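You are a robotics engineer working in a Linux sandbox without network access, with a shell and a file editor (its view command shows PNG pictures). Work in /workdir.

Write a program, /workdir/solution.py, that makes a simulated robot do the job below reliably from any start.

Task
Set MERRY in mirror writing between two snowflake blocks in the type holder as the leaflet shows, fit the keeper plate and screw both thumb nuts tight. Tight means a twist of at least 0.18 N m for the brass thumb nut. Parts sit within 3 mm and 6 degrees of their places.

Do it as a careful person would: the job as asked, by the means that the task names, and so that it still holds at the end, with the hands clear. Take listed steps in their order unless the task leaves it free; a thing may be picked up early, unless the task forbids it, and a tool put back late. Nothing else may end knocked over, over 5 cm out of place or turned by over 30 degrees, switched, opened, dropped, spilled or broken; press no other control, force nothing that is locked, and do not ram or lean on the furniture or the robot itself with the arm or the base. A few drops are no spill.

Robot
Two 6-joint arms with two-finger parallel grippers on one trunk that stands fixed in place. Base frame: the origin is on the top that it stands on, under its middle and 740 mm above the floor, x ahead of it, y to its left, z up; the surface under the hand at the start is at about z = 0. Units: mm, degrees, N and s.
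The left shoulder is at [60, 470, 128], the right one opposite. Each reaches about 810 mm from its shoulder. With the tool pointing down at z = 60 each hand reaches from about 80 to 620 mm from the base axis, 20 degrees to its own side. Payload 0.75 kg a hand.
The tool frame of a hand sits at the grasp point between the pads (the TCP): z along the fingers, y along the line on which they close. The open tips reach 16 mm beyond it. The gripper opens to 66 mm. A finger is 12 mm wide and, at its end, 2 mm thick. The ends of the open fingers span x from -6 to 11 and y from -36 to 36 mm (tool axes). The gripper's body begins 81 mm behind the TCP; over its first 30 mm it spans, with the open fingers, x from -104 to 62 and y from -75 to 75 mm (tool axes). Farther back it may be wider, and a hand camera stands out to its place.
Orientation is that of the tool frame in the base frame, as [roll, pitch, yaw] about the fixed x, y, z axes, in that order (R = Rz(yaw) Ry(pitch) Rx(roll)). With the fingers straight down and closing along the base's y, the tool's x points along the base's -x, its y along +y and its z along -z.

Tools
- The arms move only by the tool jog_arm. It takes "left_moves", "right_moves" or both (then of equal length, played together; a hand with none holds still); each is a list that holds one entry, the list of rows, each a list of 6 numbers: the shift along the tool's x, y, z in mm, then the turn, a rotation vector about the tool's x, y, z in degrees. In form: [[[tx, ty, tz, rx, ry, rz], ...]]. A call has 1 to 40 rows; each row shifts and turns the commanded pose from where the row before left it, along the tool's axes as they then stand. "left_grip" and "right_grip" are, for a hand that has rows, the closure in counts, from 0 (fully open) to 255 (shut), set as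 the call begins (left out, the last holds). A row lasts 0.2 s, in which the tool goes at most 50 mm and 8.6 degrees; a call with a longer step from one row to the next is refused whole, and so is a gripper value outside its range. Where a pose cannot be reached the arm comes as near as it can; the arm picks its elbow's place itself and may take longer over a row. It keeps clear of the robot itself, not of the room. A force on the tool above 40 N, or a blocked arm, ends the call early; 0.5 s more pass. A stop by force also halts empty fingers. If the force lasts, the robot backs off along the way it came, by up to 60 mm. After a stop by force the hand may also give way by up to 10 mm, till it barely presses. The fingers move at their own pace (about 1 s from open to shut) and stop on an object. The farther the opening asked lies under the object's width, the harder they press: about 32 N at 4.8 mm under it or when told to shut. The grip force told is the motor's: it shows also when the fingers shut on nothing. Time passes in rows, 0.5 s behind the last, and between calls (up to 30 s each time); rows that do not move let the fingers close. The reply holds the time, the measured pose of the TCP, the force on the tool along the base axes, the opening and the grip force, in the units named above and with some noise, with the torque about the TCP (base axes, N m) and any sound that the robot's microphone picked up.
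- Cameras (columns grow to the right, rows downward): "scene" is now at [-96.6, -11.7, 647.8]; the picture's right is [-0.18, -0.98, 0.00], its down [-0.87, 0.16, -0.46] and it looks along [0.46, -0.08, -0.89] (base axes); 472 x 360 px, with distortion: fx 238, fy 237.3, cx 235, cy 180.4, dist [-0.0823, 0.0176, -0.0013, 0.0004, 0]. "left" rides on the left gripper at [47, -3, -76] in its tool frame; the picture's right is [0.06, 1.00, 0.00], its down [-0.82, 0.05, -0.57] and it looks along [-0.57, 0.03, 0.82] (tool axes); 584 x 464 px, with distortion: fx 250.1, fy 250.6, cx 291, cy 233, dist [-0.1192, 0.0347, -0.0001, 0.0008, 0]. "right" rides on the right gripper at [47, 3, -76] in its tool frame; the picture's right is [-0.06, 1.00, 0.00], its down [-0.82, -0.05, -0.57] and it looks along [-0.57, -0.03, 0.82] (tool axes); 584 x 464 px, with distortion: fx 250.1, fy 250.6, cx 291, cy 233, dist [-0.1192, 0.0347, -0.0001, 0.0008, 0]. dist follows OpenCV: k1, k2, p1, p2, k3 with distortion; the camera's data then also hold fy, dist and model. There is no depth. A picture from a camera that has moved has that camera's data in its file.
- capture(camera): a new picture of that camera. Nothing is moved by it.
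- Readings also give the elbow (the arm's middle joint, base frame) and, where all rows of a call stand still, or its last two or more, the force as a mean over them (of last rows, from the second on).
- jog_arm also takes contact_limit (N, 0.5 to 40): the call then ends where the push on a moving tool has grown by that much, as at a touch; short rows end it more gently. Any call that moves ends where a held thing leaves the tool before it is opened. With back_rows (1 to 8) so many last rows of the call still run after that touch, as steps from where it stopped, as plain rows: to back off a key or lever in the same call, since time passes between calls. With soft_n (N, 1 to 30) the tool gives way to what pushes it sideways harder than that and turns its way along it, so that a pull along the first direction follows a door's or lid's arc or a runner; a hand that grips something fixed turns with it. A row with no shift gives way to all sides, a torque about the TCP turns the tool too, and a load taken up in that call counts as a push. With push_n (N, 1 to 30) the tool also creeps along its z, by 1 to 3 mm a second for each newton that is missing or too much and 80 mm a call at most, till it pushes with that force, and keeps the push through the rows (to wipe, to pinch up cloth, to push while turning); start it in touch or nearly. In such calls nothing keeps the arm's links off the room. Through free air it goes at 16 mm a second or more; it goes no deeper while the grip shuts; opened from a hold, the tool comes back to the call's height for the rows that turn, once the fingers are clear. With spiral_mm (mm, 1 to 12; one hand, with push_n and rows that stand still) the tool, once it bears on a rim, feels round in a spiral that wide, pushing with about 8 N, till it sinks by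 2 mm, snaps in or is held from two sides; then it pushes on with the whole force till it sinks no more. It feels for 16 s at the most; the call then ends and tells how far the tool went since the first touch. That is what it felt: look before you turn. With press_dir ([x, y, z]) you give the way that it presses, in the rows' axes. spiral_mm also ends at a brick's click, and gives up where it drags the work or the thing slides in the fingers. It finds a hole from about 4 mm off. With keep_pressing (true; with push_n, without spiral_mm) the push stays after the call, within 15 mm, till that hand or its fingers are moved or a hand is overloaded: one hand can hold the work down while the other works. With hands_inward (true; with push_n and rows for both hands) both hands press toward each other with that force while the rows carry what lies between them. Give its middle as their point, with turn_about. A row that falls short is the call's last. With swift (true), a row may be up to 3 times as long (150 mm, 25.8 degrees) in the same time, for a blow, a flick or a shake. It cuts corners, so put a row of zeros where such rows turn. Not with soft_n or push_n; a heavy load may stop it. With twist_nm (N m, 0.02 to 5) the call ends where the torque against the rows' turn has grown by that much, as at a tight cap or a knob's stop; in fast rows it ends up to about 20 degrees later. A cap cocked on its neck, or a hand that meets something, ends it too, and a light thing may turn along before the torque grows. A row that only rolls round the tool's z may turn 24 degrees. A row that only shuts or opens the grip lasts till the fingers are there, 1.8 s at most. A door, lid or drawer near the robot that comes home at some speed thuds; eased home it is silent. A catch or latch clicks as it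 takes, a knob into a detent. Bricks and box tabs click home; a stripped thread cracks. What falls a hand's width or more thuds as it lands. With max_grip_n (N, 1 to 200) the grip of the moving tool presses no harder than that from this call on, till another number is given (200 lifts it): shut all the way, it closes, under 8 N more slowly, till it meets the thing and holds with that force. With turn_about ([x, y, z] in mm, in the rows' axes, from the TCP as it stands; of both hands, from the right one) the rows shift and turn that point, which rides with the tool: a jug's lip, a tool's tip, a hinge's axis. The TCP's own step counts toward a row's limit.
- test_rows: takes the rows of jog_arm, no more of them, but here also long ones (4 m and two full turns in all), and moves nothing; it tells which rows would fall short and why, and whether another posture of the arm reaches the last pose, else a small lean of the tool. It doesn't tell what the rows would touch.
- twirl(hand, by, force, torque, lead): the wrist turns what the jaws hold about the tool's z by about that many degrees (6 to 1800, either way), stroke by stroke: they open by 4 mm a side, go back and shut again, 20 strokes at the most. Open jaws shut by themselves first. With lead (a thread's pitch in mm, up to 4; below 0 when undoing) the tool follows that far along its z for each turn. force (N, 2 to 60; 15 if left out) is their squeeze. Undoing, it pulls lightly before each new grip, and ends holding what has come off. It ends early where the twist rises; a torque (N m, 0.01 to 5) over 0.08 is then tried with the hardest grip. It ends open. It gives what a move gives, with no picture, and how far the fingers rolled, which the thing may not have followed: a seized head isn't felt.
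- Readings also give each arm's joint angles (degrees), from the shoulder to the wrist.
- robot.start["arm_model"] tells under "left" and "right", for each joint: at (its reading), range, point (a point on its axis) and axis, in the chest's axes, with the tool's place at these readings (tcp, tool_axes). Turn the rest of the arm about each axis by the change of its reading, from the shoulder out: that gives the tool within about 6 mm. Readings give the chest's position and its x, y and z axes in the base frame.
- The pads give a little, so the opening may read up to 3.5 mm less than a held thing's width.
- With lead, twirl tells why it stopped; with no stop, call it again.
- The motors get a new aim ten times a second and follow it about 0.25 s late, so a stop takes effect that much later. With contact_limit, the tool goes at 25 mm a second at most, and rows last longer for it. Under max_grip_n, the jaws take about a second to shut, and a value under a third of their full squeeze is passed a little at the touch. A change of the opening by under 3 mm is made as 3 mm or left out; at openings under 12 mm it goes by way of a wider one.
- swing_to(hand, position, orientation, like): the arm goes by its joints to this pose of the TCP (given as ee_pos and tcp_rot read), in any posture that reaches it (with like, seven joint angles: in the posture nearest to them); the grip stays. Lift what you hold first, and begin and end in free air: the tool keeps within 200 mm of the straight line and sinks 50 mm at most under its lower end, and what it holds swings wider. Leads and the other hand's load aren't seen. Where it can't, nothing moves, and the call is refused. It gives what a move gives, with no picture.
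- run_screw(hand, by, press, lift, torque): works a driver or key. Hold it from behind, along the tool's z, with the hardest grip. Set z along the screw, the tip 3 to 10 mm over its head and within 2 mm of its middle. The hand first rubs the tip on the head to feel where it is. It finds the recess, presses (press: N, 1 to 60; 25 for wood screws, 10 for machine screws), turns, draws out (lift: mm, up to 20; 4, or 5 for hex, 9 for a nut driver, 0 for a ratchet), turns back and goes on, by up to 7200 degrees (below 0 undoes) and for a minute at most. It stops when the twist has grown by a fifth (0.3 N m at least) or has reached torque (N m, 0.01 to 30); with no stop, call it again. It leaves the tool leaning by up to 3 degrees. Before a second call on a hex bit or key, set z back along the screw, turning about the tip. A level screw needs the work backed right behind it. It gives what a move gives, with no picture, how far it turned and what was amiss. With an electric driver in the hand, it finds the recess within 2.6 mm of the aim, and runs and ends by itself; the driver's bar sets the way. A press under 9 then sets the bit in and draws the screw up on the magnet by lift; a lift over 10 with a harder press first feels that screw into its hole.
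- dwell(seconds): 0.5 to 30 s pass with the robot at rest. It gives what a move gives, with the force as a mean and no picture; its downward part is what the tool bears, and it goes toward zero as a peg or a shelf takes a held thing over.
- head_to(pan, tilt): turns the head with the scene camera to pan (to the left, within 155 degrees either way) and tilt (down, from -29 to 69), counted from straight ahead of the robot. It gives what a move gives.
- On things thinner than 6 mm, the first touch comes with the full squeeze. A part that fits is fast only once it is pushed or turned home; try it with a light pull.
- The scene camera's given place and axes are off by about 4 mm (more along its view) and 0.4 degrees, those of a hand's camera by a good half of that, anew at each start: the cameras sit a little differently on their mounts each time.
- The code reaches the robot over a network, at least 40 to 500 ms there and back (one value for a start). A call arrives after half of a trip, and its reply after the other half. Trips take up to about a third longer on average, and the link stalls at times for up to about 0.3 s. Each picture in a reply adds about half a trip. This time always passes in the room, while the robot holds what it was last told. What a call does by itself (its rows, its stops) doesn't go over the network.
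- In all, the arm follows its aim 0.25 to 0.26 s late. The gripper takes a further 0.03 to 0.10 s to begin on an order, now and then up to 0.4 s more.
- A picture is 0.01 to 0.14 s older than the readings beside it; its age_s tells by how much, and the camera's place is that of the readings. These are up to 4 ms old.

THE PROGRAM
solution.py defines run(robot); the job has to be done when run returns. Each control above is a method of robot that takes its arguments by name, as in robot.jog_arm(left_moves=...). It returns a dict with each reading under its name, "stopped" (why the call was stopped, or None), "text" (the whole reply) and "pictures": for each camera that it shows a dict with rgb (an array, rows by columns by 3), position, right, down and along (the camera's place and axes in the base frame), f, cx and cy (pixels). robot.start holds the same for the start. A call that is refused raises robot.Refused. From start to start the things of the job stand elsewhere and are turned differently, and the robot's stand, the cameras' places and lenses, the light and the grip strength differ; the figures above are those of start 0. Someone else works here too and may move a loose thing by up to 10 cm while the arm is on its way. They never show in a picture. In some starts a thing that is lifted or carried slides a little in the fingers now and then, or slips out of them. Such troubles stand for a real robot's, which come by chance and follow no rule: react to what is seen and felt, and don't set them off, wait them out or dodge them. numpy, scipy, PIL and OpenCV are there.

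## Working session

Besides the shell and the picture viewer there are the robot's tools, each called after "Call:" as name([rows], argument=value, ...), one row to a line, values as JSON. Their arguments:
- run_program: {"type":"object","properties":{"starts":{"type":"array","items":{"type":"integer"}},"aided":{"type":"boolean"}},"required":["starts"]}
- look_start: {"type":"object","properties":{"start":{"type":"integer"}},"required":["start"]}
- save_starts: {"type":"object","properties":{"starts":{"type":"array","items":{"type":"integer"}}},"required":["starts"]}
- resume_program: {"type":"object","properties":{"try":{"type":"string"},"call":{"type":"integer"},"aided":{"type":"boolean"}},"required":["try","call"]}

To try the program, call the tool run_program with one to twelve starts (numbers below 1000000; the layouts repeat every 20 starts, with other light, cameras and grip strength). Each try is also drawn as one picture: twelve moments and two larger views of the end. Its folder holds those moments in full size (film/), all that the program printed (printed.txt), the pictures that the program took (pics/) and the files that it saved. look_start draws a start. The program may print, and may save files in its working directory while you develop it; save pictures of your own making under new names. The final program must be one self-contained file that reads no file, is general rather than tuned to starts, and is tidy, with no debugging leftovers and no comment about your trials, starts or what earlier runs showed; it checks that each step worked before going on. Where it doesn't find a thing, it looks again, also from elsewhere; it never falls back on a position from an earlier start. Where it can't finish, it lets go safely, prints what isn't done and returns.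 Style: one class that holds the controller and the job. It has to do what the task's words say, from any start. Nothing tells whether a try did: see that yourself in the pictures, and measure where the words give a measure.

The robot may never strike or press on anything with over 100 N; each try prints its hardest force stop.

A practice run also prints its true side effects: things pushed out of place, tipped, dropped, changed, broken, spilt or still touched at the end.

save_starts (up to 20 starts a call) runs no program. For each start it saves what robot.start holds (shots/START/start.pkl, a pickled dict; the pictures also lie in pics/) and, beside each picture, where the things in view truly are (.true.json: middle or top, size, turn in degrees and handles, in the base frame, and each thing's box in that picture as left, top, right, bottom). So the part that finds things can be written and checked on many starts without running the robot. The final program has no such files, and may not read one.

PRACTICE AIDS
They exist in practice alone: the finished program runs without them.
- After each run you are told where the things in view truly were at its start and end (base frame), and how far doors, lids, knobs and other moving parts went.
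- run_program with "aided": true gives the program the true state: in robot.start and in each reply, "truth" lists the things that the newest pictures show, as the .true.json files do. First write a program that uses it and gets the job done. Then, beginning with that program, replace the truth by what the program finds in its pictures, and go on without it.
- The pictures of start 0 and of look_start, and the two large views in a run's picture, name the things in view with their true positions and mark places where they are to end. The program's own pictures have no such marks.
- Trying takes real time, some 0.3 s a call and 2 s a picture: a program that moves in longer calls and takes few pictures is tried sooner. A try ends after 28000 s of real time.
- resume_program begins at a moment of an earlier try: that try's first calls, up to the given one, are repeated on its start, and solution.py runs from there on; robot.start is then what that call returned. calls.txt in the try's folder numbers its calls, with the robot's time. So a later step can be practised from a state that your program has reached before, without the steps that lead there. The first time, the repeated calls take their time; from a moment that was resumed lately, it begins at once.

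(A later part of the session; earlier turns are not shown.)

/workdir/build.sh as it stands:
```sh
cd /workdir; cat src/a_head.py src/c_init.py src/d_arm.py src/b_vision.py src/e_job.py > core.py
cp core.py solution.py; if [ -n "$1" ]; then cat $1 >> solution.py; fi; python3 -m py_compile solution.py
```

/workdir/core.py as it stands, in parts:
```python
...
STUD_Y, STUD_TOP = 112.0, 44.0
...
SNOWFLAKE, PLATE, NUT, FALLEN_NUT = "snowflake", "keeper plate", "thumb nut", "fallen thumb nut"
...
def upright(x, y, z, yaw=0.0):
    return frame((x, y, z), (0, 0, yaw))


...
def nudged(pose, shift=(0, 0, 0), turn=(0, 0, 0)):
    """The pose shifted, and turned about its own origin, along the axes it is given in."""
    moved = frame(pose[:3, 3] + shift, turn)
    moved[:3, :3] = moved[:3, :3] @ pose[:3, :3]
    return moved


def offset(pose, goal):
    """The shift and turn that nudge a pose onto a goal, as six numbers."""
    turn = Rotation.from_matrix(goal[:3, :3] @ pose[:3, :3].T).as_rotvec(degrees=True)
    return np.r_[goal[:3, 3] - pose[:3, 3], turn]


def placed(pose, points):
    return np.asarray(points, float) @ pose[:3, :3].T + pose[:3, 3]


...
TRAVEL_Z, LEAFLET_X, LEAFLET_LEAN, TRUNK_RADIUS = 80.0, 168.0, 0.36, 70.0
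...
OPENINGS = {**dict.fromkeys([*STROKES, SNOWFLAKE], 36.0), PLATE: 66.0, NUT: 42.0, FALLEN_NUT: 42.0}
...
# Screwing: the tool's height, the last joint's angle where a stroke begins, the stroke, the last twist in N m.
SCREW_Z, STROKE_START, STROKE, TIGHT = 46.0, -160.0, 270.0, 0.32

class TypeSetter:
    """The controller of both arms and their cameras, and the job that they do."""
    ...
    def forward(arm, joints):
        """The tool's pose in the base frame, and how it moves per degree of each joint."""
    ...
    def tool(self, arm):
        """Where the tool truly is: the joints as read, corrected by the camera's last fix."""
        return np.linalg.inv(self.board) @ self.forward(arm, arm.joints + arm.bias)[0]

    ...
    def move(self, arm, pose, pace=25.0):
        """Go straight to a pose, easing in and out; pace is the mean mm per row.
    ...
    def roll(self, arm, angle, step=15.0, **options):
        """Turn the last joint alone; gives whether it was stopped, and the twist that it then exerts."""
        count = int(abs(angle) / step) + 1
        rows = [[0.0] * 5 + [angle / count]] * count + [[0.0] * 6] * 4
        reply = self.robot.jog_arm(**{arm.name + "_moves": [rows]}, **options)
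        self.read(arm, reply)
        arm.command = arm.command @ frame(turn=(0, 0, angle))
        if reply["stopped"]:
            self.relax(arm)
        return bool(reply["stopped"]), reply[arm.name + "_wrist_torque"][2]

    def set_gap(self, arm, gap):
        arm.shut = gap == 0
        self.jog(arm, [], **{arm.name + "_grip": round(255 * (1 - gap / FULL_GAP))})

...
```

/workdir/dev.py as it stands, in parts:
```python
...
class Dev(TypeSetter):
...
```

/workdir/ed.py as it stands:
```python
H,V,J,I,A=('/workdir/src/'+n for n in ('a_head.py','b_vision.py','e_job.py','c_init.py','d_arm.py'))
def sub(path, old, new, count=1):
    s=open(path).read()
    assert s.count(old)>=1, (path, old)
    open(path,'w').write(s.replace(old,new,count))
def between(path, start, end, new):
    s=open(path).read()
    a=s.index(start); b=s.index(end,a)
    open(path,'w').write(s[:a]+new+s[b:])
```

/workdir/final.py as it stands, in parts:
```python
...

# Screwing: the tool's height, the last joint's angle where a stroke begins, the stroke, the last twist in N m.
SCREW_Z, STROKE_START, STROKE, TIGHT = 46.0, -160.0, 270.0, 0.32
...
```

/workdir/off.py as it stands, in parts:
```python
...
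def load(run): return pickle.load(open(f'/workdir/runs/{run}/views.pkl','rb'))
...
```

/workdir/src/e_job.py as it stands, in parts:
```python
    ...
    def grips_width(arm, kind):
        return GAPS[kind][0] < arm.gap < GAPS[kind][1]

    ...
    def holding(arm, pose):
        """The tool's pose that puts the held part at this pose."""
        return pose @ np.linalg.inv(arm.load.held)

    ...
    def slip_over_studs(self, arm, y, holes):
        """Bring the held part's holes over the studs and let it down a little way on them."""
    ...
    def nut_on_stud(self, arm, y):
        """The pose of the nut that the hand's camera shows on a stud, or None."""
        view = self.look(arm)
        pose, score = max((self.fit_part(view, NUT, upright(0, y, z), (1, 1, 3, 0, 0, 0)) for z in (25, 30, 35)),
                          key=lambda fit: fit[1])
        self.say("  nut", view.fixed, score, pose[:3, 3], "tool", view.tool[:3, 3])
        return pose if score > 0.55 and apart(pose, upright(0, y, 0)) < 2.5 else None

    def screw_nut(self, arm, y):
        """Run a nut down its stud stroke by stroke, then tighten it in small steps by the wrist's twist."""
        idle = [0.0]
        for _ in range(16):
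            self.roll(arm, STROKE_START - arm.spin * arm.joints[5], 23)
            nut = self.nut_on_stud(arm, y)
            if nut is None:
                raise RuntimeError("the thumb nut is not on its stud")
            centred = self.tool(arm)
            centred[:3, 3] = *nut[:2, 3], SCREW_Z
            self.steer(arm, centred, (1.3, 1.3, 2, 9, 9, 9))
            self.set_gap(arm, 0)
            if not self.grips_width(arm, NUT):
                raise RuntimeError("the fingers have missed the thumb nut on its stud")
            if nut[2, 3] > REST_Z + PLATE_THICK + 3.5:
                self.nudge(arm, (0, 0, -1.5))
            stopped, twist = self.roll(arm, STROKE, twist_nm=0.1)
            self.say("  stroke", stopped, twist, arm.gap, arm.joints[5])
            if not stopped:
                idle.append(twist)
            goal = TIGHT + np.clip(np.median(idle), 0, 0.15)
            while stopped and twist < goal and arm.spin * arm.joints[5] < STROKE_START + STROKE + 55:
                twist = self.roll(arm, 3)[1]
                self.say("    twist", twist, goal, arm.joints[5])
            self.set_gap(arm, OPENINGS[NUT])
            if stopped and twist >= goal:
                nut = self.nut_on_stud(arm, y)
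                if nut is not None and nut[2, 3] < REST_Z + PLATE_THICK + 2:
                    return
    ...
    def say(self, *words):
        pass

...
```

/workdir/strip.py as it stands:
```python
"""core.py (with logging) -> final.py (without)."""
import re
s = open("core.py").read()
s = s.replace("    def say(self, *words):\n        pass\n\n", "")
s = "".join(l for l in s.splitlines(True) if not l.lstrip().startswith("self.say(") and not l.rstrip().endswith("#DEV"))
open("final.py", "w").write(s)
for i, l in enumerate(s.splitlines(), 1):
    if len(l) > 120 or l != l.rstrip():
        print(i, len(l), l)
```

```bash
cd /workdir && sed -n '503,509p' runs/026_start42/calls.txt; grep -n "stroke True" runs/026_start42/out.txt runs/026_start45/out.txt; cat > solution.py <<'EOF'
import numpy as np
from scipy.spatial.transform import Rotation
def run(robot):
    arm = "left"
    def step(a):
        r = robot.jog_arm(**{arm + "_moves": [[[0.0] * 5 + [a]] + [[0.0] * 6] * 4]})
        R = Rotation.from_euler("xyz", r[arm + "_tcp_rot"], degrees=True).as_matrix()
        extra = [l for l in r["text"].split("\n") if "sound" in l or "heard" in l or "crack" in l]
        if extra or r["stopped"]: print(extra, r["stopped"])
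        return r[arm + "_wrist_torque"][2], -np.dot(r[arm + "_wrist_torque"], R[:, 2]), r[arm + "_joint angles"][-1], r[arm + "_finger_gap"]
    def yaw():
        t = robot.capture(camera=arm).get("truth", [])
        return [q["yaw"] for q in t if "nut" in q["name"]]
    for k in range(17):
        step(3.0)
        a = np.array([step(3.0)] + [step(0.0) for _ in range(7)])
        print(f"j {a[-1, 2]:.0f} gap {a[-1, 3]} first {a[0, 0]:.2f} z {a[:, 0].mean():.3f}+-{a[:, 0].std():.3f} axis {a[:, 1].mean():.3f} early {a[:4, 1].mean():.2f} late {a[4:, 1].mean():.2f}", yaw() if k % 2 == 0 else "")
    robot.jog_arm(**{arm + "_moves": [[[0.0] * 6] * 3], arm + "_grip": 90})
    robot.jog_arm(**{arm + "_moves": [[[0.0] * 5 + [-20]] * 12 + [[0.0] * 6] * 3]})
    a = np.array([step(0.0) for _ in range(8)]); print("back, open", a.mean(axis=0).round(3))
    step(3.0); step(3.0)
    a = np.array([step(0.0) for _ in range(8)]); print("forth, open", a.mean(axis=0).round(3))
    robot.jog_arm(**{arm + "_moves": [[[0.0] * 6] * 3], arm + "_grip": 255})
    for k in range(14):
        for _ in range(3): step(3.0)
        a = np.array([step(3.0)] + [step(0.0) for _ in range(5)])
        print(f"j {a[-1, 2]:.0f} gap {a[-1, 3]} axis {a[:, 1].mean():.3f}", yaw() if k % 2 == 0 else "")
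EOF
```

```text
503 787.6 s jog_arm
504 788.6 s jog_arm
505 789.8 s jog_arm
506 795.9 s jog_arm
507 797.5 s jog_arm
508 799.1 s jog_arm
509 800.7 s jog_arm
runs/026_start42/out.txt:165:[385 v98]   stroke True -0.31 25.00 -60.24
runs/026_start42/out.txt:212:[506 v124]   stroke True -0.15 25.00 -55.78
runs/026_start45/out.txt:151:[359 v86]   stroke True -0.14 25.10 -83.52
runs/026_start45/out.txt:198:[474 v110]   stroke True -0.17 27.00 -87.45
runs/026_start45/out.txt:227:[506 v111]   stroke True -0.34 25.10 147.84
```

Call:
resume_program(try="026_start42", call=506, aided=true)

```text
start 42: the program ran to its end; ended at 1286 s after 316 calls; force stops 0; side effects: none; picture: runs/029_start42/film.png
truly, at the start (base frame, mm): snowflake type block middle [291.0, 158.0, 20.0], turned -131.0 degrees; letter m type block middle [176.0, 214.0, 20.0], turned 123.0 degrees; letter e type block middle [350.0, 200.0, 20.0], turned -90.0 degrees; letter r type block middle [164.0, 96.0, 20.0], turned -90.0 degrees; letter r type block middle [350.0, 148.0, 20.0], turned -90.0 degrees; letter y type block middle [226.0, 200.0, 20.0], turned -90.0 degrees; snowflake type block middle [178.0, 142.0, 20.0], turned 17.0 degrees; keeper plate middle [355.0, -100.0, 23.0], turned -90.0 degrees; brass thumb nut middle [280.0, -275.0, 16.0], turned -90.0 degrees; brass thumb nut middle [210.0, -275.0, 16.0], turned -90.0 degrees; iron type holder middle [250.0, -60.0, 26.0], turned -90.0 degrees; type project board middle [250.0, -60.0, 10.0], turned -90.0 degrees; letter n type block middle [288.0, 200.0, 20.0], turned -90.0 degrees; leaflet middle [519.0, 9.0, 133.0], turned -88.0 degrees; letter l type block middle [226.0, 148.0, 20.0], turned -90.0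 degrees
truly, at the end (base frame, mm): snowflake type block middle [252.0, 2.0, 25.0], turned -90.0 degrees; letter m type block middle [251.0, -107.0, 25.0], turned -90.0 degrees; letter e type block middle [251.0, -85.0, 25.0], turned -90.0 degrees; letter r type block middle [251.0, -64.0, 25.0], turned -90.0 degrees; letter r type block middle [252.0, -42.0, 25.0], turned -90.0 degrees; letter y type block middle [252.0, -20.0, 25.0], turned -90.0 degrees; snowflake type block middle [251.0, -129.0, 25.0], turned 90.0 degrees; keeper plate middle [252.0, -62.0, 22.0], turned -90.0 degrees; brass thumb nut middle [251.0, -175.0, 32.0], turned -176.0 degrees; brass thumb nut middle [252.0, 49.0, 32.0], turned -152.0 degrees; letter l type block middle [227.0, 146.0, 20.0], turned -90.0 degrees; iron type holder middle [251.0, -63.0, 26.0], turned -90.0 degrees; type project board middle [251.0, -62.0, 10.0], turned -90.0 degrees; letter n type block middle [290.0, 198.0, 20.0], turned -90.0 degrees; leaflet middle [519.0, 9.0, 133.0], turned -88.0 degrees; tin middle [125.0, -655.0, 12.0], turned -90.0 degrees
j -61 gap 25.0 first 0.15 z 0.114+-0.026 axis 0.121 early 0.11 late 0.13 [-176.0, -57.0]
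j -66 gap 25.0 first 0.16 z 0.100+-0.026 axis 0.107 early 0.11 late 0.10 
j -73 gap 25.0 first 0.18 z 0.109+-0.031 axis 0.116 early 0.12 late 0.12 [-176.0, -69.0]
j -79 gap 25.0 first 0.15 z 0.096+-0.029 axis 0.108 early 0.12 late 0.09 
j -85 gap 25.0 first 0.19 z 0.121+-0.038 axis 0.128 early 0.14 late 0.12 [-176.0, -81.0]
j -90 gap 25.0 first 0.21 z 0.129+-0.039 axis 0.137 early 0.15 late 0.12 
j -96 gap 25.0 first 0.21 z 0.131+-0.037 axis 0.139 early 0.16 late 0.12 [-176.0, -92.0]
j -102 gap 25.0 first 0.25 z 0.139+-0.050 axis 0.147 early 0.17 late 0.13 
j -108 gap 25.0 first 0.26 z 0.129+-0.053 axis 0.137 early 0.17 late 0.11 [-176.0, -104.0]
j -115 gap 25.0 first 0.30 z 0.154+-0.063 axis 0.159 early 0.20 late 0.12 
j -120 gap 25.1 first 0.35 z 0.186+-0.069 axis 0.173 early 0.22 late 0.13 [-176.0, -115.0]
j -126 gap 25.1 first 0.30 z 0.174+-0.059 axis 0.180 early 0.23 late 0.13 
j -133 gap 25.1 first 0.34 z 0.194+-0.072 axis 0.196 early 0.25 late 0.14 [-176.0, -127.0]
j -138 gap 25.1 first 0.39 z 0.238+-0.066 axis 0.245 early 0.29 late 0.20 
j -144 gap 25.3 first 0.49 z 0.312+-0.084 axis 0.305 early 0.37 late 0.24 [-176.0, -136.0]
j -150 gap 25.4 first 0.44 z 0.263+-0.081 axis 0.257 early 0.31 late 0.20 
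j -156 gap 25.8 first 0.43 z 0.256+-0.085 axis 0.248 early 0.30 late 0.19 [-176.0, -143.0]
back, open [-2.40e-02 -2.00e-02  8.29e+01  4.28e+01]
forth, open [2.00e-02 2.70e-02 7.72e+01 4.28e+01]
j 66 gap 25.8 axis 0.331 [-176.0, -146.0]
j 53 gap 25.0 axis 0.058 
j 42 gap 23.3 axis 0.282 [-176.0, -147.0]
j 30 gap 22.4 axis 0.445 
j 18 gap 17.0 axis 0.155 [-176.0, -152.0]
[] stopped in row 5 (left hand): the held thing left the tool; the commanded pose is now the measured one
j 5 gap 0.0 axis 0.095 
j -7 gap 0.0 axis 0.002 [-176.0, -153.0]
j -18 gap 0.0 axis 0.053 
j -30 gap 0.0 axis 0.066 [-176.0, -152.0]
j -43 gap 0.0 axis -0.002 
j -55 gap 0.0 axis 0.030 [-176.0, -152.0]
j -67 gap 0.0 axis -0.011 
j -78 gap 0.0 axis 0.055 [-176.0, -152.0]
j -90 gap 0.0 axis 0.053
```

```bash
cd /workdir && python3 - <<'EOF'
from ed import *
sub(A, """        return bool(reply["stopped"]), reply[arm.name + "_wrist_torque"][2]
""", """        axis = self.forward(arm, arm.joints)[0][:3, 2]
        return bool(reply["stopped"]), -axis @ reply[arm.name + "_wrist_torque"]
""")
between(J, "            goal = TIGHT + np.clip", "                nut = self.nut_on_stud(arm, y)\n                if nut is not None and", """            tight = stopped and self.tighten(arm, TIGHT + np.clip(np.median(idle), 0, 0.12))
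            self.set_gap(arm, OPENINGS[NUT])
            if tight:
""")
sub(J, """    def screw_nut(self, arm, y):
        \"\"\"Run a nut down its stud stroke by stroke, then tighten it in small steps by the wrist's twist.\"\"\"
""", """    def tighten(self, arm, goal):
        \"\"\"Turn on in small steps while the wrist and the grip allow; True once the mean twist meets the goal.\"\"\"
        twists = [0.0] * 3
        while arm.spin * arm.joints[5] < STROKE_START + STROKE + 55 and self.grips_width(arm, NUT):
            twists.append(self.roll(arm, 3)[1])
            self.say("    twist", twists[-1], goal, arm.joints[5])
            if np.mean(twists[-4:]) >= goal:
                return True
        return False

    def screw_nut(self, arm, y):
        \"\"\"Run a nut down its stud stroke by stroke, and tighten it beyond the twist that the idle strokes took.\"\"\"
""")
sub(H, "46.0, -160.0, 270.0, 0.32", "46.0, -160.0, 270.0, 0.27")
EOF
grep -n "def tighten" -A42 src/e_job.py; sh build.sh dev.py; python3 strip.py
```

```text
477:    def tighten(self, arm, goal):
478-        """Turn on in small steps while the wrist and the grip allow; True once the mean twist meets the goal."""
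479-        twists = [0.0] * 3
480-        while arm.spin * arm.joints[5] < STROKE_START + STROKE + 55 and self.grips_width(arm, NUT):
481-            twists.append(self.roll(arm, 3)[1])
482-            self.say("    twist", twists[-1], goal, arm.joints[5])
483-            if np.mean(twists[-4:]) >= goal:
484-                return True
485-        return False
486-
487-    def screw_nut(self, arm, y):
488-        """Run a nut down its stud stroke by stroke, and tighten it beyond the twist that the idle strokes took."""
489-        idle = [0.0]
490-        for _ in range(16):
491-            self.roll(arm, STROKE_START - arm.spin * arm.joints[5], 23)
492-            nut = self.nut_on_stud(arm, y)
493-            if nut is None:
494-                raise RuntimeError("the thumb nut is not on its stud")
495-            centred = self.tool(arm)
496-            centred[:3, 3] = *nut[:2, 3], SCREW_Z
497-            self.steer(arm, centred, (1.3, 1.3, 2, 9, 9, 9))
498-            self.set_gap(arm, 0)
499-            if not self.grips_width(arm, NUT):
500-                raise RuntimeError("the fingers have missed the thumb nut on its stud")
501-            if nut[2, 3] > REST_Z + PLATE_THICK + 3.5:
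502-                self.nudge(arm, (0, 0, -1.5))
503-            stopped, twist = self.roll(arm, STROKE, twist_nm=0.1)
504-            self.say("  stroke", stopped, twist, arm.gap, arm.joints[5])
505-            if not stopped:
506-                idle.append(twist)
507-            tight = stopped and self.tighten(arm, TIGHT + np.clip(np.median(idle), 0, 0.12))
508-            self.set_gap(arm, OPENINGS[NUT])
509-            if tight:
510-                nut = self.nut_on_stud(arm, y)
511-                if nut is not None and nut[2, 3] < REST_Z + PLATE_THICK + 2:
512-                    return
513-        raise RuntimeError("the thumb nut does not come tight on the plate")
514-
515-    def fit_nut(self, arm):
516-        """Put a nut on the stud at this arm's side, unless one is there, and screw it tight."""
517-        y = arm.side * STUD_Y
518-        self.set_gap(arm, OPENINGS[NUT])
519-        self.travel(arm, downward((0, y, SCREW_Z + 20), arm.side * 90))Traceback (most recent call last):
  File "<stdin>", line 25, in <module>
  File "/workdir/ed.py", line 4, in sub
    assert s.count(old)>=1, (path, old)
           ^^^^^^^^^^^^^^^
AssertionError: ('/workdir/src/a_head.py', '46.0, -160.0, 270.0, 0.32')
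```

```bash
cd /workdir && python3 - <<'EOF'
from ed import *
sub(I, "46.0, -160.0, 270.0, 0.32", "46.0, -160.0, 270.0, 0.27")
sub(I, "# Screwing: the tool's height, the last joint's angle where a stroke begins, the stroke, the last twist in N m.",
 "# Screwing: the tool's height, the last joint's angle where a stroke begins, the stroke, the net twist in N m.")
EOF
sh build.sh dev.py; python3 strip.py; diff dev.py dev_nut.py; grep -n "SCREW_Z, STROKE" -B1 final.py
```

```text
70a71,115
> 
> 
> 
> 
> def true_nuts(self):
>     T = self.last.get("truth") or []
>     return [(placed(np.linalg.inv(self.board), t["centre"]).round().tolist(), round(t["yaw"] + 90), t["tilt"]) for t in T if "nut" in t["name"]]
> 
> 
> def slip_over(self, arm, y, holes):
>     if arm.load.kind == NUT and self.drops < DROPS:
>         self.drops += 1
>         rng = self.rng
>         x, yy = PLACE(rng, arm)
>         lean = LEAN(rng)
>         self.travel(arm, self.holding(arm, upright(x, yy, 62)))
>         tool = self.tool(arm)
>         goal = nudged(tool, (0, 0, 0)) @ frame(turn=(0, lean, 0))
>         if self.can_go(arm, goal):
>             self.move(arm, goal)
>         self.say("TEST DROP at", x, yy, lean)
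>         self.set_gap(arm, 42)
>         self.set_gap(arm, 0)
>         raise RuntimeError("test drop")
>     return TypeSetter.slip_over_studs(self, arm, y, holes)
> 
> 
> def examine(self, nut):
>     try:
>         return TypeSetter.examine(self, nut)
>     finally:
>         self.say("   truth", true_nuts(self))
> 
> 
> def fit_nut(self, arm):
>     if getattr(self, "side", None) != arm.name:
>         self.side, self.drops = arm.name, 0
>         self.rng = np.random.default_rng(int(abs(self.board[0, 3] * 1000 + arm.side)) % 100000)
>     return TypeSetter.fit_nut(self, arm)
> 
> 
> Dev.slip_over_studs, Dev.examine, Dev.fit_nut = slip_over, examine, fit_nut
> DROPS = 2
> PLACE = lambda rng, arm: (float(rng.uniform(-50, 30)), float(arm.side * rng.uniform(20, 200 if arm.side < 0 else 130)))
> LEAN = lambda rng: float(rng.choice([0, 0, 30, -40]))
196-# Screwing: the tool's height, the last joint's angle where a stroke begins, the stroke, the net twist in N m.
197:SCREW_Z, STROKE_START, STROKE, TIGHT = 46.0, -160.0, 270.0, 0.27
```

```bash
cd /workdir && cp dev.py dev_plate.py && cat >> dev_plate.py <<'EOF'


def true_plate(self):
    T = self.last.get("truth") or []
    return [(placed(np.linalg.inv(self.board), t["centre"]).round().tolist(), round(t["yaw"] + 90), t["tilt"], t["foot_top_z"]) for t in T if "plate" in t["name"]]


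def slip_over(self, arm, y, holes):
    if arm.load.kind == PLATE and not getattr(self, "dropped", False):
        self.dropped = True
        rng = np.random.default_rng(int(abs(self.board[0, 3] * 1000)) % 100000)
        share = rng.uniform(0.1, 1.0)
        start = self.tool(arm)
        start[2, 3] = TRAVEL_Z
        self.move(arm, start)
        goal = self.holding(arm, upright(0, 0, STUD_TOP + 18))
        change = offset(start, goal)
        change[2] = max(change[2], 0)
        self.move(arm, nudged(start, share * change[:3], share * change[3:]))
        self.say("TEST DROP at", offset(np.eye(4), self.tool(arm) @ arm.load.held))
        self.set_gap(arm, 66)
        self.set_gap(arm, 0)
        self.robot.capture(camera=arm.name)
        self.say("TEST truth", true_plate(self))
        raise RuntimeError("test drop")
    return TypeSetter.slip_over_studs(self, arm, y, holes)


Dev.slip_over_studs = slip_over
EOF
sh build.sh dev_plate.py
```

```text
(no output)
```

Call:
run_program(starts=[0,1,2,3,4,5,6,7,8,11], aided=true)

```text
start 0: the program ran to its end; ended at 457 s after 370 calls; force stops 0; side effects: none; picture: runs/030_start0/film.png
truly, at the start (base frame, mm): snowflake type block middle [283.0, 135.0, 20.0], turned -105.0 degrees; letter m type block middle [164.0, 200.0, 20.0], turned -90.0 degrees; letter e type block middle [350.0, 200.0, 20.0], turned -90.0 degrees; letter r type block middle [181.0, 101.0, 20.0], turned -117.0 degrees; letter r type block middle [350.0, 148.0, 20.0], turned -90.0 degrees; letter y type block middle [226.0, 200.0, 20.0], turned -90.0 degrees; snowflake type block middle [164.0, 148.0, 20.0], turned -90.0 degrees; keeper plate middle [355.0, -100.0, 23.0], turned -90.0 degrees;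 brass thumb nut middle [280.0, -275.0, 16.0], turned -90.0 degrees; brass thumb nut middle [223.0, -258.0, 16.0], turned -101.0 degrees; leaflet middle [531.0, -83.0, 133.0], turned -91.0 degrees; iron type holder middle [250.0, -60.0, 26.0], turned -90.0 degrees; type project board middle [250.0, -60.0, 10.0], turned -90.0 degrees; letter n type block middle [288.0, 200.0, 20.0], turned -90.0 degrees; letter l type block middle [226.0, 148.0, 20.0], turned -90.0 degrees
truly, at the end (base frame, mm): snowflake type block middle [249.0, -127.0, 26.0], turned -90.0 degrees; letter m type block middle [249.0, -105.0, 26.0], turned -90.0 degrees; letter e type block middle [249.0, -83.0, 26.0], turned -90.0 degrees; letter r type block middle [249.0, -62.0, 26.0], turned -90.0 degrees; letter r type block middle [249.0, -40.0, 26.0], turned -90.0 degrees; letter y type block middle [249.0, -18.0, 26.0], turned -90.0 degrees; snowflake type block middle [249.0, 4.0, 26.0], turned -90.0 degrees; keeper plate middle [331.0, -91.0, 21.0], turned -90.0 degrees; brass thumb nut middle [280.0, -275.0, 16.0], turned -90.0 degrees; brass thumb nut middle [223.0, -258.0, 16.0], turned -100.0 degrees; letter n type block middle [288.0, 200.0, 20.0], turned -90.0 degrees; tin middle [125.0, -655.0, 12.0], turned -90.0 degrees; letter l type block middle [226.0, 148.0, 20.0], turned -90.0 degrees; snowman middle [30.0, -650.0, 31.0], turned -90.0 degrees; iron type holder middle [249.0, -60.0, 26.0], turned -90.0 degrees; type project board middle [250.0, -60.0, 10.0], turned -90.0 degrees
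Trouble: test drop
Trouble: the keeper plate is no longer where it was seen
Trouble: the keeper plate is no longer where it was seen
Trouble: the keeper plate is no longer where it was seen
Trouble: the keeper plate is no longer where it was seen
Trouble: the keeper plate is no longer where it was seen
Trouble: the keeper plate is no longer where it was seen
Trouble: the keeper plate is no longer where it was seen
Trouble: the keeper plate is no longer where it was seen
Trouble: the keeper plate is no longer where it was seen
Trouble: the keeper plate is no longer where it was seen
Trouble: the keeper plate is no longer where it was seen
Not done: fitting the keeper plate, tightening the right thumb nut, tightening the left thumb nut

start 1: the program ran to its end; ended at 449 s after 343 calls; force stops 0; side effects: none; picture: runs/030_start1/film.png
truly, at the start (base frame, mm): snowflake type block middle [388.0, 198.0, 20.0], turned -90.0 degrees; letter m type block middle [264.0, 250.0, 20.0], turned -90.0 degrees; letter e type block middle [435.0, 257.0, 20.0], turned -13.0 degrees; letter r type block middle [264.0, 146.0, 20.0], turned -90.0 degrees; letter r type block middle [450.0, 198.0, 20.0], turned -90.0 degrees; letter y type block middle [326.0, 250.0, 20.0], turned -90.0 degrees; snowflake type block middle [264.0, 198.0, 20.0], turned -90.0 degrees; keeper plate middle [455.0, -50.0, 23.0], turned -90.0 degrees; brass thumb nut middle [380.0, -225.0, 16.0], turned -90.0 degrees; brass thumb nut middle [310.0, -225.0, 16.0], turned -90.0 degrees; letter n type block middle [388.0, 250.0, 20.0], turned -90.0 degrees; letter l type block middle [326.0, 198.0, 20.0], turned -90.0 degrees; tin middle [225.0, -605.0, 12.0], turned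 -90.0 degrees; iron type holder middle [350.0, -10.0, 26.0], turned -90.0 degrees; type project board middle [350.0, -10.0, 10.0], turned -90.0 degrees; leaflet middle [622.0, -75.0, 133.0], turned -88.0 degrees
truly, at the end (base frame, mm): snowflake type block middle [349.0, -77.0, 26.0], turned -90.0 degrees; letter m type block middle [349.0, -55.0, 26.0], turned -90.0 degrees; letter e type block middle [349.0, -33.0, 26.0], turned -90.0 degrees; letter r type block middle [349.0, -11.0, 26.0], turned -90.0 degrees; letter r type block middle [349.0, 10.0, 26.0], turned -90.0 degrees; letter y type block middle [349.0, 32.0, 26.0], turned -90.0 degrees; snowflake type block middle [349.0, 56.0, 26.0], turned -90.0 degrees; keeper plate middle [372.0, -17.0, 31.0], turned -90.0 degrees; brass thumb nut middle [380.0, -225.0, 16.0], turned -90.0 degrees; brass thumb nut middle [310.0, -225.0, 16.0], turned -90.0 degrees; tin middle [225.0, -605.0, 12.0], turned -90.0 degrees; letter n type block middle [388.0, 250.0, 20.0], turned -90.0 degrees; snowman middle [130.0, -600.0, 31.0], turned -90.0 degrees; letter l type block middle [326.0, 198.0, 20.0], turned -90.0 degrees; cube middle [35.0, -605.0, 18.0], turned -78.0 degrees
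Trouble: test drop
Trouble: the keeper plate is no longer where it was seen
Trouble: the keeper plate is no longer where it was seen
Trouble: the keeper plate is no longer where it was seen
Trouble: the keeper plate is no longer where it was seen
Trouble: the keeper plate is no longer where it was seen
Trouble: the keeper plate is no longer where it was seen
Trouble: the keeper plate is no longer where it was seen
Trouble: the keeper plate is no longer where it was seen
Trouble: the keeper plate is no longer where it was seen
Trouble: the keeper plate is no longer where it was seen
Trouble: the keeper plate is no longer where it was seen
Not done: fitting the keeper plate, tightening the right thumb nut, tightening the left thumb nut

start 2: the program ran to its end; ended at 452 s after 307 calls; force stops 0; side effects: none; picture: runs/030_start2/film.png
truly, at the start (base frame, mm): snowflake type block middle [291.0, 158.0, 20.0], turned -131.0 degrees; letter m type block middle [176.0, 214.0, 20.0], turned 123.0 degrees; letter e type block middle [350.0, 200.0, 20.0], turned -90.0 degrees; letter r type block middle [164.0, 96.0, 20.0], turned -90.0 degrees; letter r type block middle [350.0, 148.0, 20.0], turned -90.0 degrees; letter y type block middle [226.0, 200.0, 20.0], turned -90.0 degrees; snowflake type block middle [178.0, 142.0, 20.0], turned 17.0 degrees; keeper plate middle [355.0, -100.0, 23.0], turned -90.0 degrees; brass thumb nut middle [280.0, -275.0, 16.0], turned -90.0 degrees; brass thumb nut middle [210.0, -275.0, 16.0], turned -90.0 degrees; letter n type block middle [288.0, 200.0, 20.0], turned -90.0 degrees; iron type holder middle [250.0, -60.0, 26.0], turned -90.0 degrees; letter l type block middle [226.0, 148.0,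 20.0], turned -90.0 degrees; type project board middle [250.0, -60.0, 10.0], turned -90.0 degrees; leaflet middle [519.0, 9.0, 133.0], turned -88.0 degrees
truly, at the end (base frame, mm): snowflake type block middle [249.0, 5.0, 26.0], turned -90.0 degrees; letter m type block middle [249.0, -105.0, 26.0], turned -90.0 degrees; letter e type block middle [249.0, -83.0, 26.0], turned -90.0 degrees; letter r type block middle [249.0, -61.0, 26.0], turned -90.0 degrees; letter r type block middle [249.0, -40.0, 26.0], turned -90.0 degrees; letter y type block middle [249.0, -18.0, 26.0], turned -90.0 degrees; snowflake type block middle [249.0, -127.0, 26.0], turned 90.0 degrees; keeper plate middle [306.0, -81.0, 14.0], turned -90.0 degrees; brass thumb nut middle [280.0, -275.0, 16.0], turned -90.0 degrees; brass thumb nut middle [210.0, -275.0, 16.0], turned -90.0 degrees; letter n type block middle [288.0, 200.0, 20.0], turned -90.0 degrees; tin middle [125.0, -655.0, 12.0], turned -90.0 degrees; letter l type block middle [226.0, 148.0, 20.0], turned -90.0 degrees; snowman middle [30.0, -650.0, 31.0], turned -90.0 degrees; iron type holder middle [249.0, -60.0, 26.0], turned -90.0 degrees; type project board middle [250.0, -60.0, 10.0], turned -90.0 degrees
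Trouble: test drop
Trouble: there is no room to grip the keeper plate
Trouble: there is no room to grip the keeper plate
Trouble: there is no room to grip the keeper plate
Trouble: there is no room to grip the keeper plate
Trouble: there is no room to grip the keeper plate
Trouble: there is no room to grip the keeper plate
Trouble: there is no room to grip the keeper plate
Trouble: there is no room to grip the keeper plate
Trouble: there is no room to grip the keeper plate
Trouble: there is no room to grip the keeper plate
Trouble: there is no room to grip the keeper plate
Not done: fitting the keeper plate, tightening the right thumb nut, tightening the left thumb nut

start 3: the program ran to its end; ended at 438 s after 331 calls; force stops 0; side effects: none; picture: runs/030_start3/film.png
truly, at the start (base frame, mm): snowflake type block middle [288.0, 148.0, 20.0], turned -90.0 degrees; letter m type block middle [164.0, 200.0, 20.0], turned -90.0 degrees; letter e type block middle [350.0, 200.0, 20.0], turned -90.0 degrees; letter r type block middle [164.0, 96.0, 20.0], turned -90.0 degrees; letter r type block middle [350.0, 148.0, 20.0], turned -90.0 degrees; letter y type block middle [215.0, 202.0, 20.0], turned 28.0 degrees; snowflake type block middle [164.0, 148.0, 20.0], turned -90.0 degrees; keeper plate middle [355.0, -100.0, 23.0], turned -90.0 degrees; brass thumb nut middle [280.0, -275.0, 16.0], turned -90.0 degrees; brass thumb nut middle [210.0, -275.0, 16.0], turned -90.0 degrees; leaflet middle [515.0, -108.0, 133.0], turned -89.0 degrees; letter n type block middle [288.0, 200.0, 20.0], turned -90.0 degrees; iron type holder middle [250.0, -60.0, 26.0], turned -90.0 degrees; type project board middle [250.0, -60.0, 10.0],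 turned -90.0 degrees; letter l type block middle [226.0, 148.0, 20.0], turned -90.0 degrees
truly, at the end (base frame, mm): snowflake type block middle [249.0, -127.0, 26.0], turned -90.0 degrees; letter m type block middle [249.0, -105.0, 26.0], turned -90.0 degrees; letter e type block middle [249.0, -83.0, 26.0], turned -90.0 degrees; letter r type block middle [249.0, -61.0, 26.0], turned -90.0 degrees; letter r type block middle [249.0, -39.0, 26.0], turned -90.0 degrees; letter y type block middle [249.0, -18.0, 26.0], turned -90.0 degrees; snowflake type block middle [249.0, 5.0, 26.0], turned -90.0 degrees; keeper plate middle [310.0, -83.0, 14.0], turned -90.0 degrees; brass thumb nut middle [280.0, -275.0, 16.0], turned -90.0 degrees; brass thumb nut middle [210.0, -275.0, 16.0], turned -90.0 degrees; letter n type block middle [288.0, 200.0, 20.0], turned -90.0 degrees; tin middle [125.0, -655.0, 12.0], turned -90.0 degrees; letter l type block middle [226.0, 148.0, 20.0], turned -90.0 degrees; leaflet middle [515.0, -108.0, 133.0], turned -89.0 degrees; iron type holder middle [249.0, -60.0, 26.0], turned -90.0 degrees; type project board middle [250.0, -60.0, 10.0], turned -90.0 degrees
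Trouble: test drop
Trouble: there is no room to grip the keeper plate
Trouble: there is no room to grip the keeper plate
Trouble: there is no room to grip the keeper plate
Trouble: there is no room to grip the keeper plate
Trouble: there is no room to grip the keeper plate
Trouble: there is no room to grip the keeper plate
Trouble: there is no room to grip the keeper plate
Trouble: there is no room to grip the keeper plate
Trouble: there is no room to grip the keeper plate
Trouble: there is no room to grip the keeper plate
Trouble: there is no room to grip the keeper plate
Not done: fitting the keeper plate, tightening the right thumb nut, tightening the left thumb nut

start 4: the program ran to its end; ended at 618 s after 446 calls; force stops 0; side effects: none; picture: runs/030_start4/film.png
truly, at the start (base frame, mm): snowflake type block middle [288.0, 148.0, 20.0], turned -90.0 degrees; letter m type block middle [164.0, 200.0, 20.0], turned -90.0 degrees; letter e type block middle [350.0, 200.0, 20.0], turned -90.0 degrees; letter r type block middle [164.0, 96.0, 20.0], turned -90.0 degrees; letter r type block middle [350.0, 148.0, 20.0], turned -90.0 degrees; letter y type block middle [226.0, 200.0, 20.0], turned -90.0 degrees; snowflake type block middle [173.0, 161.0, 20.0], turned 108.0 degrees; keeper plate middle [355.0, -100.0, 23.0], turned -90.0 degrees; brass thumb nut middle [280.0, -275.0, 16.0], turned -90.0 degrees; brass thumb nut middle [191.0, -295.0, 16.0], turned -122.0 degrees; iron type holder middle [250.0, -60.0, 26.0], turned -90.0 degrees; leaflet middle [526.0, -132.0, 133.0], turned -89.0 degrees; type project board middle [250.0, -60.0, 10.0], turned -90.0 degrees; letter n type block middle [288.0, 200.0, 20.0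], turned -90.0 degrees; letter l type block middle [226.0, 148.0, 20.0], turned -90.0 degrees
truly, at the end (base frame, mm): snowflake type block middle [249.0, -127.0, 26.0], turned -90.0 degrees; letter m type block middle [249.0, -105.0, 26.0], turned -90.0 degrees; letter e type block middle [249.0, -83.0, 26.0], turned -90.0 degrees; letter r type block middle [249.0, -61.0, 26.0], turned -90.0 degrees; letter r type block middle [249.0, -40.0, 26.0], turned -90.0 degrees; letter y type block middle [249.0, -18.0, 26.0], turned -90.0 degrees; snowflake type block middle [249.0, 6.0, 26.0], turned 90.0 degrees; keeper plate middle [289.0, -73.0, 19.0], turned -90.0 degrees; brass thumb nut middle [280.0, -275.0, 16.0], turned -90.0 degrees; brass thumb nut middle [191.0, -295.0, 16.0], turned -122.0 degrees; letter n type block middle [288.0, 200.0, 20.0], turned -90.0 degrees; tin middle [125.0, -655.0, 12.0], turned -90.0 degrees; letter l type block middle [226.0, 148.0, 20.0], turned -90.0 degrees; snowman middle [30.0, -650.0, 31.0], turned -90.0 degrees; leaflet middle [526.0, -132.0, 133.0], turned -89.0 degrees; iron type holder middle [249.0, -60.0, 26.0], turned -90.0 degrees
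Trouble: test drop
Trouble: the fingers have missed the keeper plate
Trouble: the fingers have missed the keeper plate
Trouble: the fingers have missed the keeper plate
Trouble: the fingers have missed the keeper plate
Trouble: the fingers have missed the keeper plate
Trouble: the fingers have missed the keeper plate
Trouble: the fingers have missed the keeper plate
Trouble: the fingers have missed the keeper plate
Trouble: the fingers have missed the keeper plate
Trouble: the fingers have missed the keeper plate
Trouble: the fingers have missed the keeper plate
Not done: fitting the keeper plate, tightening the right thumb nut, tightening the left thumb nut

start 5: the program ran to its end; ended at 1295 s after 741 calls; force stops 0; side effects: none; picture: runs/030_start5/film.png
truly, at the start (base frame, mm): snowflake type block middle [288.0, 148.0, 20.0], turned -90.0 degrees; letter m type block middle [164.0, 200.0, 20.0], turned -90.0 degrees; letter e type block middle [350.0, 200.0, 20.0], turned -90.0 degrees; letter r type block middle [164.0, 96.0, 20.0], turned -90.0 degrees; letter r type block middle [350.0, 148.0, 20.0], turned -90.0 degrees; letter y type block middle [226.0, 200.0, 20.0], turned -90.0 degrees; snowflake type block middle [164.0, 148.0, 20.0], turned -90.0 degrees; keeper plate middle [355.0, -100.0, 23.0], turned -90.0 degrees; brass thumb nut middle [280.0, -275.0, 16.0], turned -90.0 degrees; brass thumb nut middle [210.0, -275.0, 16.0], turned -90.0 degrees; iron type holder middle [250.0, -60.0, 26.0], turned -90.0 degrees; type project board middle [250.0, -60.0, 10.0], turned -90.0 degrees; letter n type block middle [288.0, 200.0, 20.0], turned -90.0 degrees; leaflet middle [524.0, 16.0, 133.0], turned -91.0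 degrees; letter l type block middle [226.0, 148.0, 20.0], turned -90.0 degrees
truly, at the end (base frame, mm): snowflake type block middle [249.0, -127.0, 26.0], turned -90.0 degrees; letter m type block middle [249.0, -105.0, 26.0], turned -90.0 degrees; letter e type block middle [249.0, -83.0, 26.0], turned -90.0 degrees; letter r type block middle [249.0, -61.0, 26.0], turned -90.0 degrees; letter r type block middle [249.0, -40.0, 26.0], turned -90.0 degrees; letter y type block middle [249.0, -18.0, 26.0], turned -90.0 degrees; snowflake type block middle [249.0, 6.0, 26.0], turned -90.0 degrees; keeper plate middle [258.0, -61.0, 40.0], turned -88.0 degrees; brass thumb nut middle [280.0, -275.0, 16.0], turned -90.0 degrees; brass thumb nut middle [210.0, -275.0, 16.0], turned -90.0 degrees; letter n type block middle [288.0, 200.0, 20.0], turned -90.0 degrees; tin middle [125.0, -655.0, 12.0], turned -90.0 degrees; letter l type block middle [226.0, 148.0, 20.0], turned -90.0 degrees; snowman middle [30.0, -650.0, 31.0], turned -90.0 degrees; iron type holder middle [249.0, -60.0, 26.0], turned -90.0 degrees; type project board middle [250.0, -60.0, 10.0], turned -90.0 degrees
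Trouble: test drop
Trouble: the keeper plate is not in sight
Trouble: the keeper plate is not in sight
Trouble: the keeper plate is not in sight
Trouble: the keeper plate is not in sight
Trouble: the keeper plate is not in sight
Trouble: the keeper plate is not in sight
Trouble: the keeper plate is not in sight
Trouble: the keeper plate is not in sight
Trouble: the keeper plate is not in sight
Trouble: the keeper plate is not in sight
Trouble: the keeper plate is not in sight
Not done: fitting the keeper plate, tightening the right thumb nut, tightening the left thumb nut

start 6: the program ran to its end; ended at 436 s after 329 calls; force stops 0; side effects: none; picture: runs/030_start6/film.png
truly, at the start (base frame, mm): snowflake type block middle [288.0, 148.0, 20.0], turned -90.0 degrees; letter m type block middle [164.0, 200.0, 20.0], turned -90.0 degrees; letter e type block middle [350.0, 200.0, 20.0], turned -90.0 degrees; letter r type block middle [164.0, 96.0, 20.0], turned -90.0 degrees; letter r type block middle [350.0, 148.0, 20.0], turned -90.0 degrees; letter y type block middle [226.0, 200.0, 20.0], turned -90.0 degrees; snowflake type block middle [177.0, 156.0, 20.0], turned 115.0 degrees; keeper plate middle [355.0, -100.0, 23.0], turned -90.0 degrees; brass thumb nut middle [280.0, -275.0, 16.0], turned -90.0 degrees; brass thumb nut middle [210.0, -275.0, 16.0], turned -90.0 degrees; leaflet middle [525.0, -76.0, 133.0], turned -88.0 degrees; letter n type block middle [288.0, 200.0, 20.0], turned -90.0 degrees; iron type holder middle [250.0, -60.0, 26.0], turned -90.0 degrees; type project board middle [250.0, -60.0, 10.0], turned -90.0 degrees; letter l type block middle [226.0, 148.0, 20.0], turned -90.0 degrees
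truly, at the end (base frame, mm): snowflake type block middle [249.0, -127.0, 26.0], turned -90.0 degrees; letter m type block middle [249.0, -105.0, 26.0], turned -90.0 degrees; letter e type block middle [249.0, -83.0, 26.0], turned -90.0 degrees; letter r type block middle [249.0, -61.0, 26.0], turned -90.0 degrees; letter r type block middle [249.0, -40.0, 26.0], turned -90.0 degrees; letter y type block middle [249.0, -18.0, 26.0], turned -90.0 degrees; snowflake type block middle [249.0, 5.0, 26.0], turned 90.0 degrees; keeper plate middle [291.0, -73.0, 19.0], turned -90.0 degrees; brass thumb nut middle [280.0, -275.0, 16.0], turned -90.0 degrees; brass thumb nut middle [210.0, -275.0, 16.0], turned -90.0 degrees; letter n type block middle [288.0, 200.0, 20.0], turned -90.0 degrees; tin middle [125.0, -655.0, 12.0], turned -90.0 degrees; letter l type block middle [226.0, 148.0, 20.0], turned -90.0 degrees; snowman middle [30.0, -650.0, 31.0], turned -90.0 degrees; iron type holder middle [249.0, -60.0, 26.0], turned -90.0 degrees; type project board middle [250.0, -60.0, 10.0], turned -90.0 degrees
Trouble: test drop
Trouble: there is no room to grip the keeper plate
Trouble: there is no room to grip the keeper plate
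Trouble: there is no room to grip the keeper plate
Trouble: there is no room to grip the keeper plate
Trouble: there is no room to grip the keeper plate
Trouble: there is no room to grip the keeper plate
Trouble: there is no room to grip the keeper plate
Trouble: there is no room to grip the keeper plate
Trouble: there is no room to grip the keeper plate
Trouble: there is no room to grip the keeper plate
Trouble: there is no room to grip the keeper plate
Not done: fitting the keeper plate, tightening the right thumb nut, tightening the left thumb nut

start 7: the program ran to its end; ended at 519 s after 422 calls; force stops 0; side effects: none; picture: runs/030_start7/film.png
truly, at the start (base frame, mm): snowflake type block middle [288.0, 148.0, 20.0], turned -90.0 degrees; letter m type block middle [164.0, 200.0, 20.0], turned -90.0 degrees; letter e type block middle [350.0, 200.0, 20.0], turned -90.0 degrees; letter r type block middle [164.0, 96.0, 20.0], turned -90.0 degrees; letter r type block middle [350.0, 148.0, 20.0], turned -90.0 degrees; letter y type block middle [226.0, 200.0, 20.0], turned -90.0 degrees; snowflake type block middle [164.0, 148.0, 20.0], turned -90.0 degrees; keeper plate middle [355.0, -100.0, 23.0], turned -90.0 degrees; brass thumb nut middle [280.0, -275.0, 16.0], turned -90.0 degrees; brass thumb nut middle [210.0, -275.0, 16.0], turned -90.0 degrees; leaflet middle [525.0, -75.0, 133.0], turned -87.0 degrees; iron type holder middle [250.0, -60.0, 26.0], turned -90.0 degrees; letter n type block middle [288.0, 200.0, 20.0], turned -90.0 degrees; type project board middle [250.0, -60.0, 10.0], turned -90.0 degrees; letter l type block middle [226.0, 148.0, 20.0], turned -90.0 degrees
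truly, at the end (base frame, mm): snowflake type block middle [249.0, -127.0, 26.0], turned -90.0 degrees; letter m type block middle [249.0, -105.0, 26.0], turned -90.0 degrees; letter e type block middle [249.0, -83.0, 26.0], turned -90.0 degrees; letter r type block middle [249.0, -61.0, 26.0], turned -90.0 degrees; letter r type block middle [249.0, -39.0, 26.0], turned -90.0 degrees; letter y type block middle [249.0, -18.0, 26.0], turned -90.0 degrees; snowflake type block middle [249.0, 4.0, 26.0], turned -90.0 degrees; keeper plate middle [288.0, -71.0, 20.0], turned -91.0 degrees; brass thumb nut middle [280.0, -275.0, 16.0], turned -90.0 degrees; brass thumb nut middle [210.0, -275.0, 16.0], turned -90.0 degrees; letter n type block middle [288.0, 200.0, 20.0], turned -90.0 degrees; tin middle [125.0, -655.0, 12.0], turned -90.0 degrees; letter l type block middle [226.0, 148.0, 20.0], turned -90.0 degrees; iron type holder middle [249.0, -60.0, 26.0], turned -90.0 degrees; type project board middle [250.0, -60.0, 10.0], turned -90.0 degrees; leaflet middle [525.0, -75.0, 133.0], turned -87.0 degrees
Trouble: test drop
Trouble: the fingers have missed the keeper plate
Trouble: the fingers have missed the keeper plate
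Trouble: the fingers have missed the keeper plate
Trouble: the fingers have missed the keeper plate
Trouble: the fingers have missed the keeper plate
Trouble: the fingers have missed the keeper plate
Trouble: the fingers have missed the keeper plate
Trouble: the fingers have missed the keeper plate
Trouble: the fingers have missed the keeper plate
Trouble: the fingers have missed the keeper plate
Trouble: the fingers have missed the keeper plate
Not done: fitting the keeper plate, tightening the right thumb nut, tightening the left thumb nut

start 8: the program ran to its end; ended at 460 s after 322 calls; force stops 0; side effects: none; picture: runs/030_start8/film.png
truly, at the start (base frame, mm): snowflake type block middle [288.0, 148.0, 20.0], turned -90.0 degrees; letter m type block middle [164.0, 200.0, 20.0], turned -90.0 degrees; letter e type block middle [350.0, 200.0, 20.0], turned -90.0 degrees; letter r type block middle [164.0, 96.0, 20.0], turned -90.0 degrees; letter r type block middle [350.0, 148.0, 20.0], turned -90.0 degrees; letter y type block middle [226.0, 200.0, 20.0], turned -90.0 degrees; snowflake type block middle [182.0, 151.0, 20.0], turned -175.0 degrees; keeper plate middle [355.0, -100.0, 23.0], turned -90.0 degrees; brass thumb nut middle [280.0, -275.0, 16.0], turned -90.0 degrees; brass thumb nut middle [210.0, -275.0, 16.0], turned -90.0 degrees; letter n type block middle [288.0, 200.0, 20.0], turned -90.0 degrees; leaflet middle [528.0, -123.0, 133.0], turned -93.0 degrees; iron type holder middle [250.0, -60.0, 26.0], turned -90.0 degrees; type project board middle [250.0, -60.0, 10.0], turned -90.0 degrees; letter l type block middle [226.0, 148.0, 20.0], turned -90.0 degrees
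truly, at the end (base frame, mm): snowflake type block middle [249.0, -127.0, 26.0], turned -90.0 degrees; letter m type block middle [249.0, -105.0, 26.0], turned -90.0 degrees; letter e type block middle [249.0, -83.0, 26.0], turned -90.0 degrees; letter r type block middle [249.0, -61.0, 26.0], turned -90.0 degrees; letter r type block middle [249.0, -40.0, 26.0], turned -90.0 degrees; letter y type block middle [249.0, -18.0, 26.0], turned -90.0 degrees; snowflake type block middle [249.0, 5.0, 26.0], turned -90.0 degrees; keeper plate middle [306.0, -84.0, 14.0], turned -90.0 degrees; brass thumb nut middle [280.0, -275.0, 16.0], turned -90.0 degrees; brass thumb nut middle [210.0, -275.0, 16.0], turned -90.0 degrees; letter n type block middle [288.0, 200.0, 20.0], turned -90.0 degrees; tin middle [125.0, -655.0, 12.0], turned -90.0 degrees; letter l type block middle [226.0, 148.0, 20.0], turned -90.0 degrees; snowman middle [30.0, -650.0, 31.0], turned -90.0 degrees; leaflet middle [528.0, -123.0, 133.0], turned -93.0 degrees; iron type holder middle [249.0, -60.0, 26.0], turned -90.0 degrees
Trouble: test drop
Trouble: there is no room to grip the keeper plate
Trouble: there is no room to grip the keeper plate
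Trouble: there is no room to grip the keeper plate
Trouble: there is no room to grip the keeper plate
Trouble: there is no room to grip the keeper plate
Trouble: there is no room to grip the keeper plate
Trouble: there is no room to grip the keeper plate
Trouble: there is no room to grip the keeper plate
Trouble: there is no room to grip the keeper plate
Trouble: there is no room to grip the keeper plate
Trouble: there is no room to grip the keeper plate
Not done: fitting the keeper plate, tightening the right thumb nut, tightening the left thumb nut

start 11: the program ran to its end; ended at 959 s after 561 calls; force stops 0; side effects: none; picture: runs/030_start11/film.png
truly, at the start (base frame, mm): snowflake type block middle [338.0, 148.0, 20.0], turned -90.0 degrees; letter m type block middle [214.0, 200.0, 20.0], turned -90.0 degrees; letter e type block middle [410.0, 212.0, 20.0], turned 147.0 degrees; letter r type block middle [214.0, 96.0, 20.0], turned -90.0 degrees; letter r type block middle [400.0, 148.0, 20.0], turned -90.0 degrees; letter y type block middle [276.0, 200.0, 20.0], turned -90.0 degrees; snowflake type block middle [214.0, 148.0, 20.0], turned -90.0 degrees; keeper plate middle [405.0, -100.0, 23.0], turned -90.0 degrees; brass thumb nut middle [330.0, -275.0, 16.0], turned -90.0 degrees; brass thumb nut middle [260.0, -275.0, 16.0], turned -90.0 degrees; iron type holder middle [300.0, -60.0, 26.0], turned -90.0 degrees; type project board middle [300.0, -60.0, 10.0], turned -90.0 degrees; leaflet middle [563.0, -3.0, 133.0], turned -88.0 degrees; letter n type block middle [338.0, 200.0, 20.0], turned -90.0 degrees; letter l type block middle [276.0, 148.0, 20.0], turned -90.0 degrees
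truly, at the end (base frame, mm): snowflake type block middle [299.0, -126.0, 25.0], turned -90.0 degrees; letter m type block middle [300.0, -104.0, 25.0], turned -90.0 degrees; letter e type block middle [300.0, -82.0, 25.0], turned -90.0 degrees; letter r type block middle [300.0, -61.0, 25.0], turned -90.0 degrees; letter r type block middle [300.0, -39.0, 25.0], turned -90.0 degrees; letter y type block middle [300.0, -17.0, 25.0], turned -90.0 degrees; snowflake type block middle [300.0, 6.0, 25.0], turned -90.0 degrees; keeper plate middle [300.0, -60.0, 22.0], turned -91.0 degrees; brass thumb nut middle [299.0, -172.0, 32.0], turned -175.0 degrees; brass thumb nut middle [300.0, 52.0, 32.0], turned -115.0 degrees; tin middle [175.0, -655.0, 12.0], turned -90.0 degrees; letter n type block middle [338.0, 200.0, 20.0], turned -90.0 degrees; letter l type block middle [276.0, 148.0, 20.0], turned -90.0 degrees; cube middle [-15.0, -655.0, 18.0], turned -78.0 degrees; iron type holder middle [299.0, -60.0, 26.0], turned -90.0 degrees; type project board middle [300.0, -60.0, 10.0], turned -90.0 degrees
Trouble: the M is no longer where it was seen
Trouble: test drop
Done.
```

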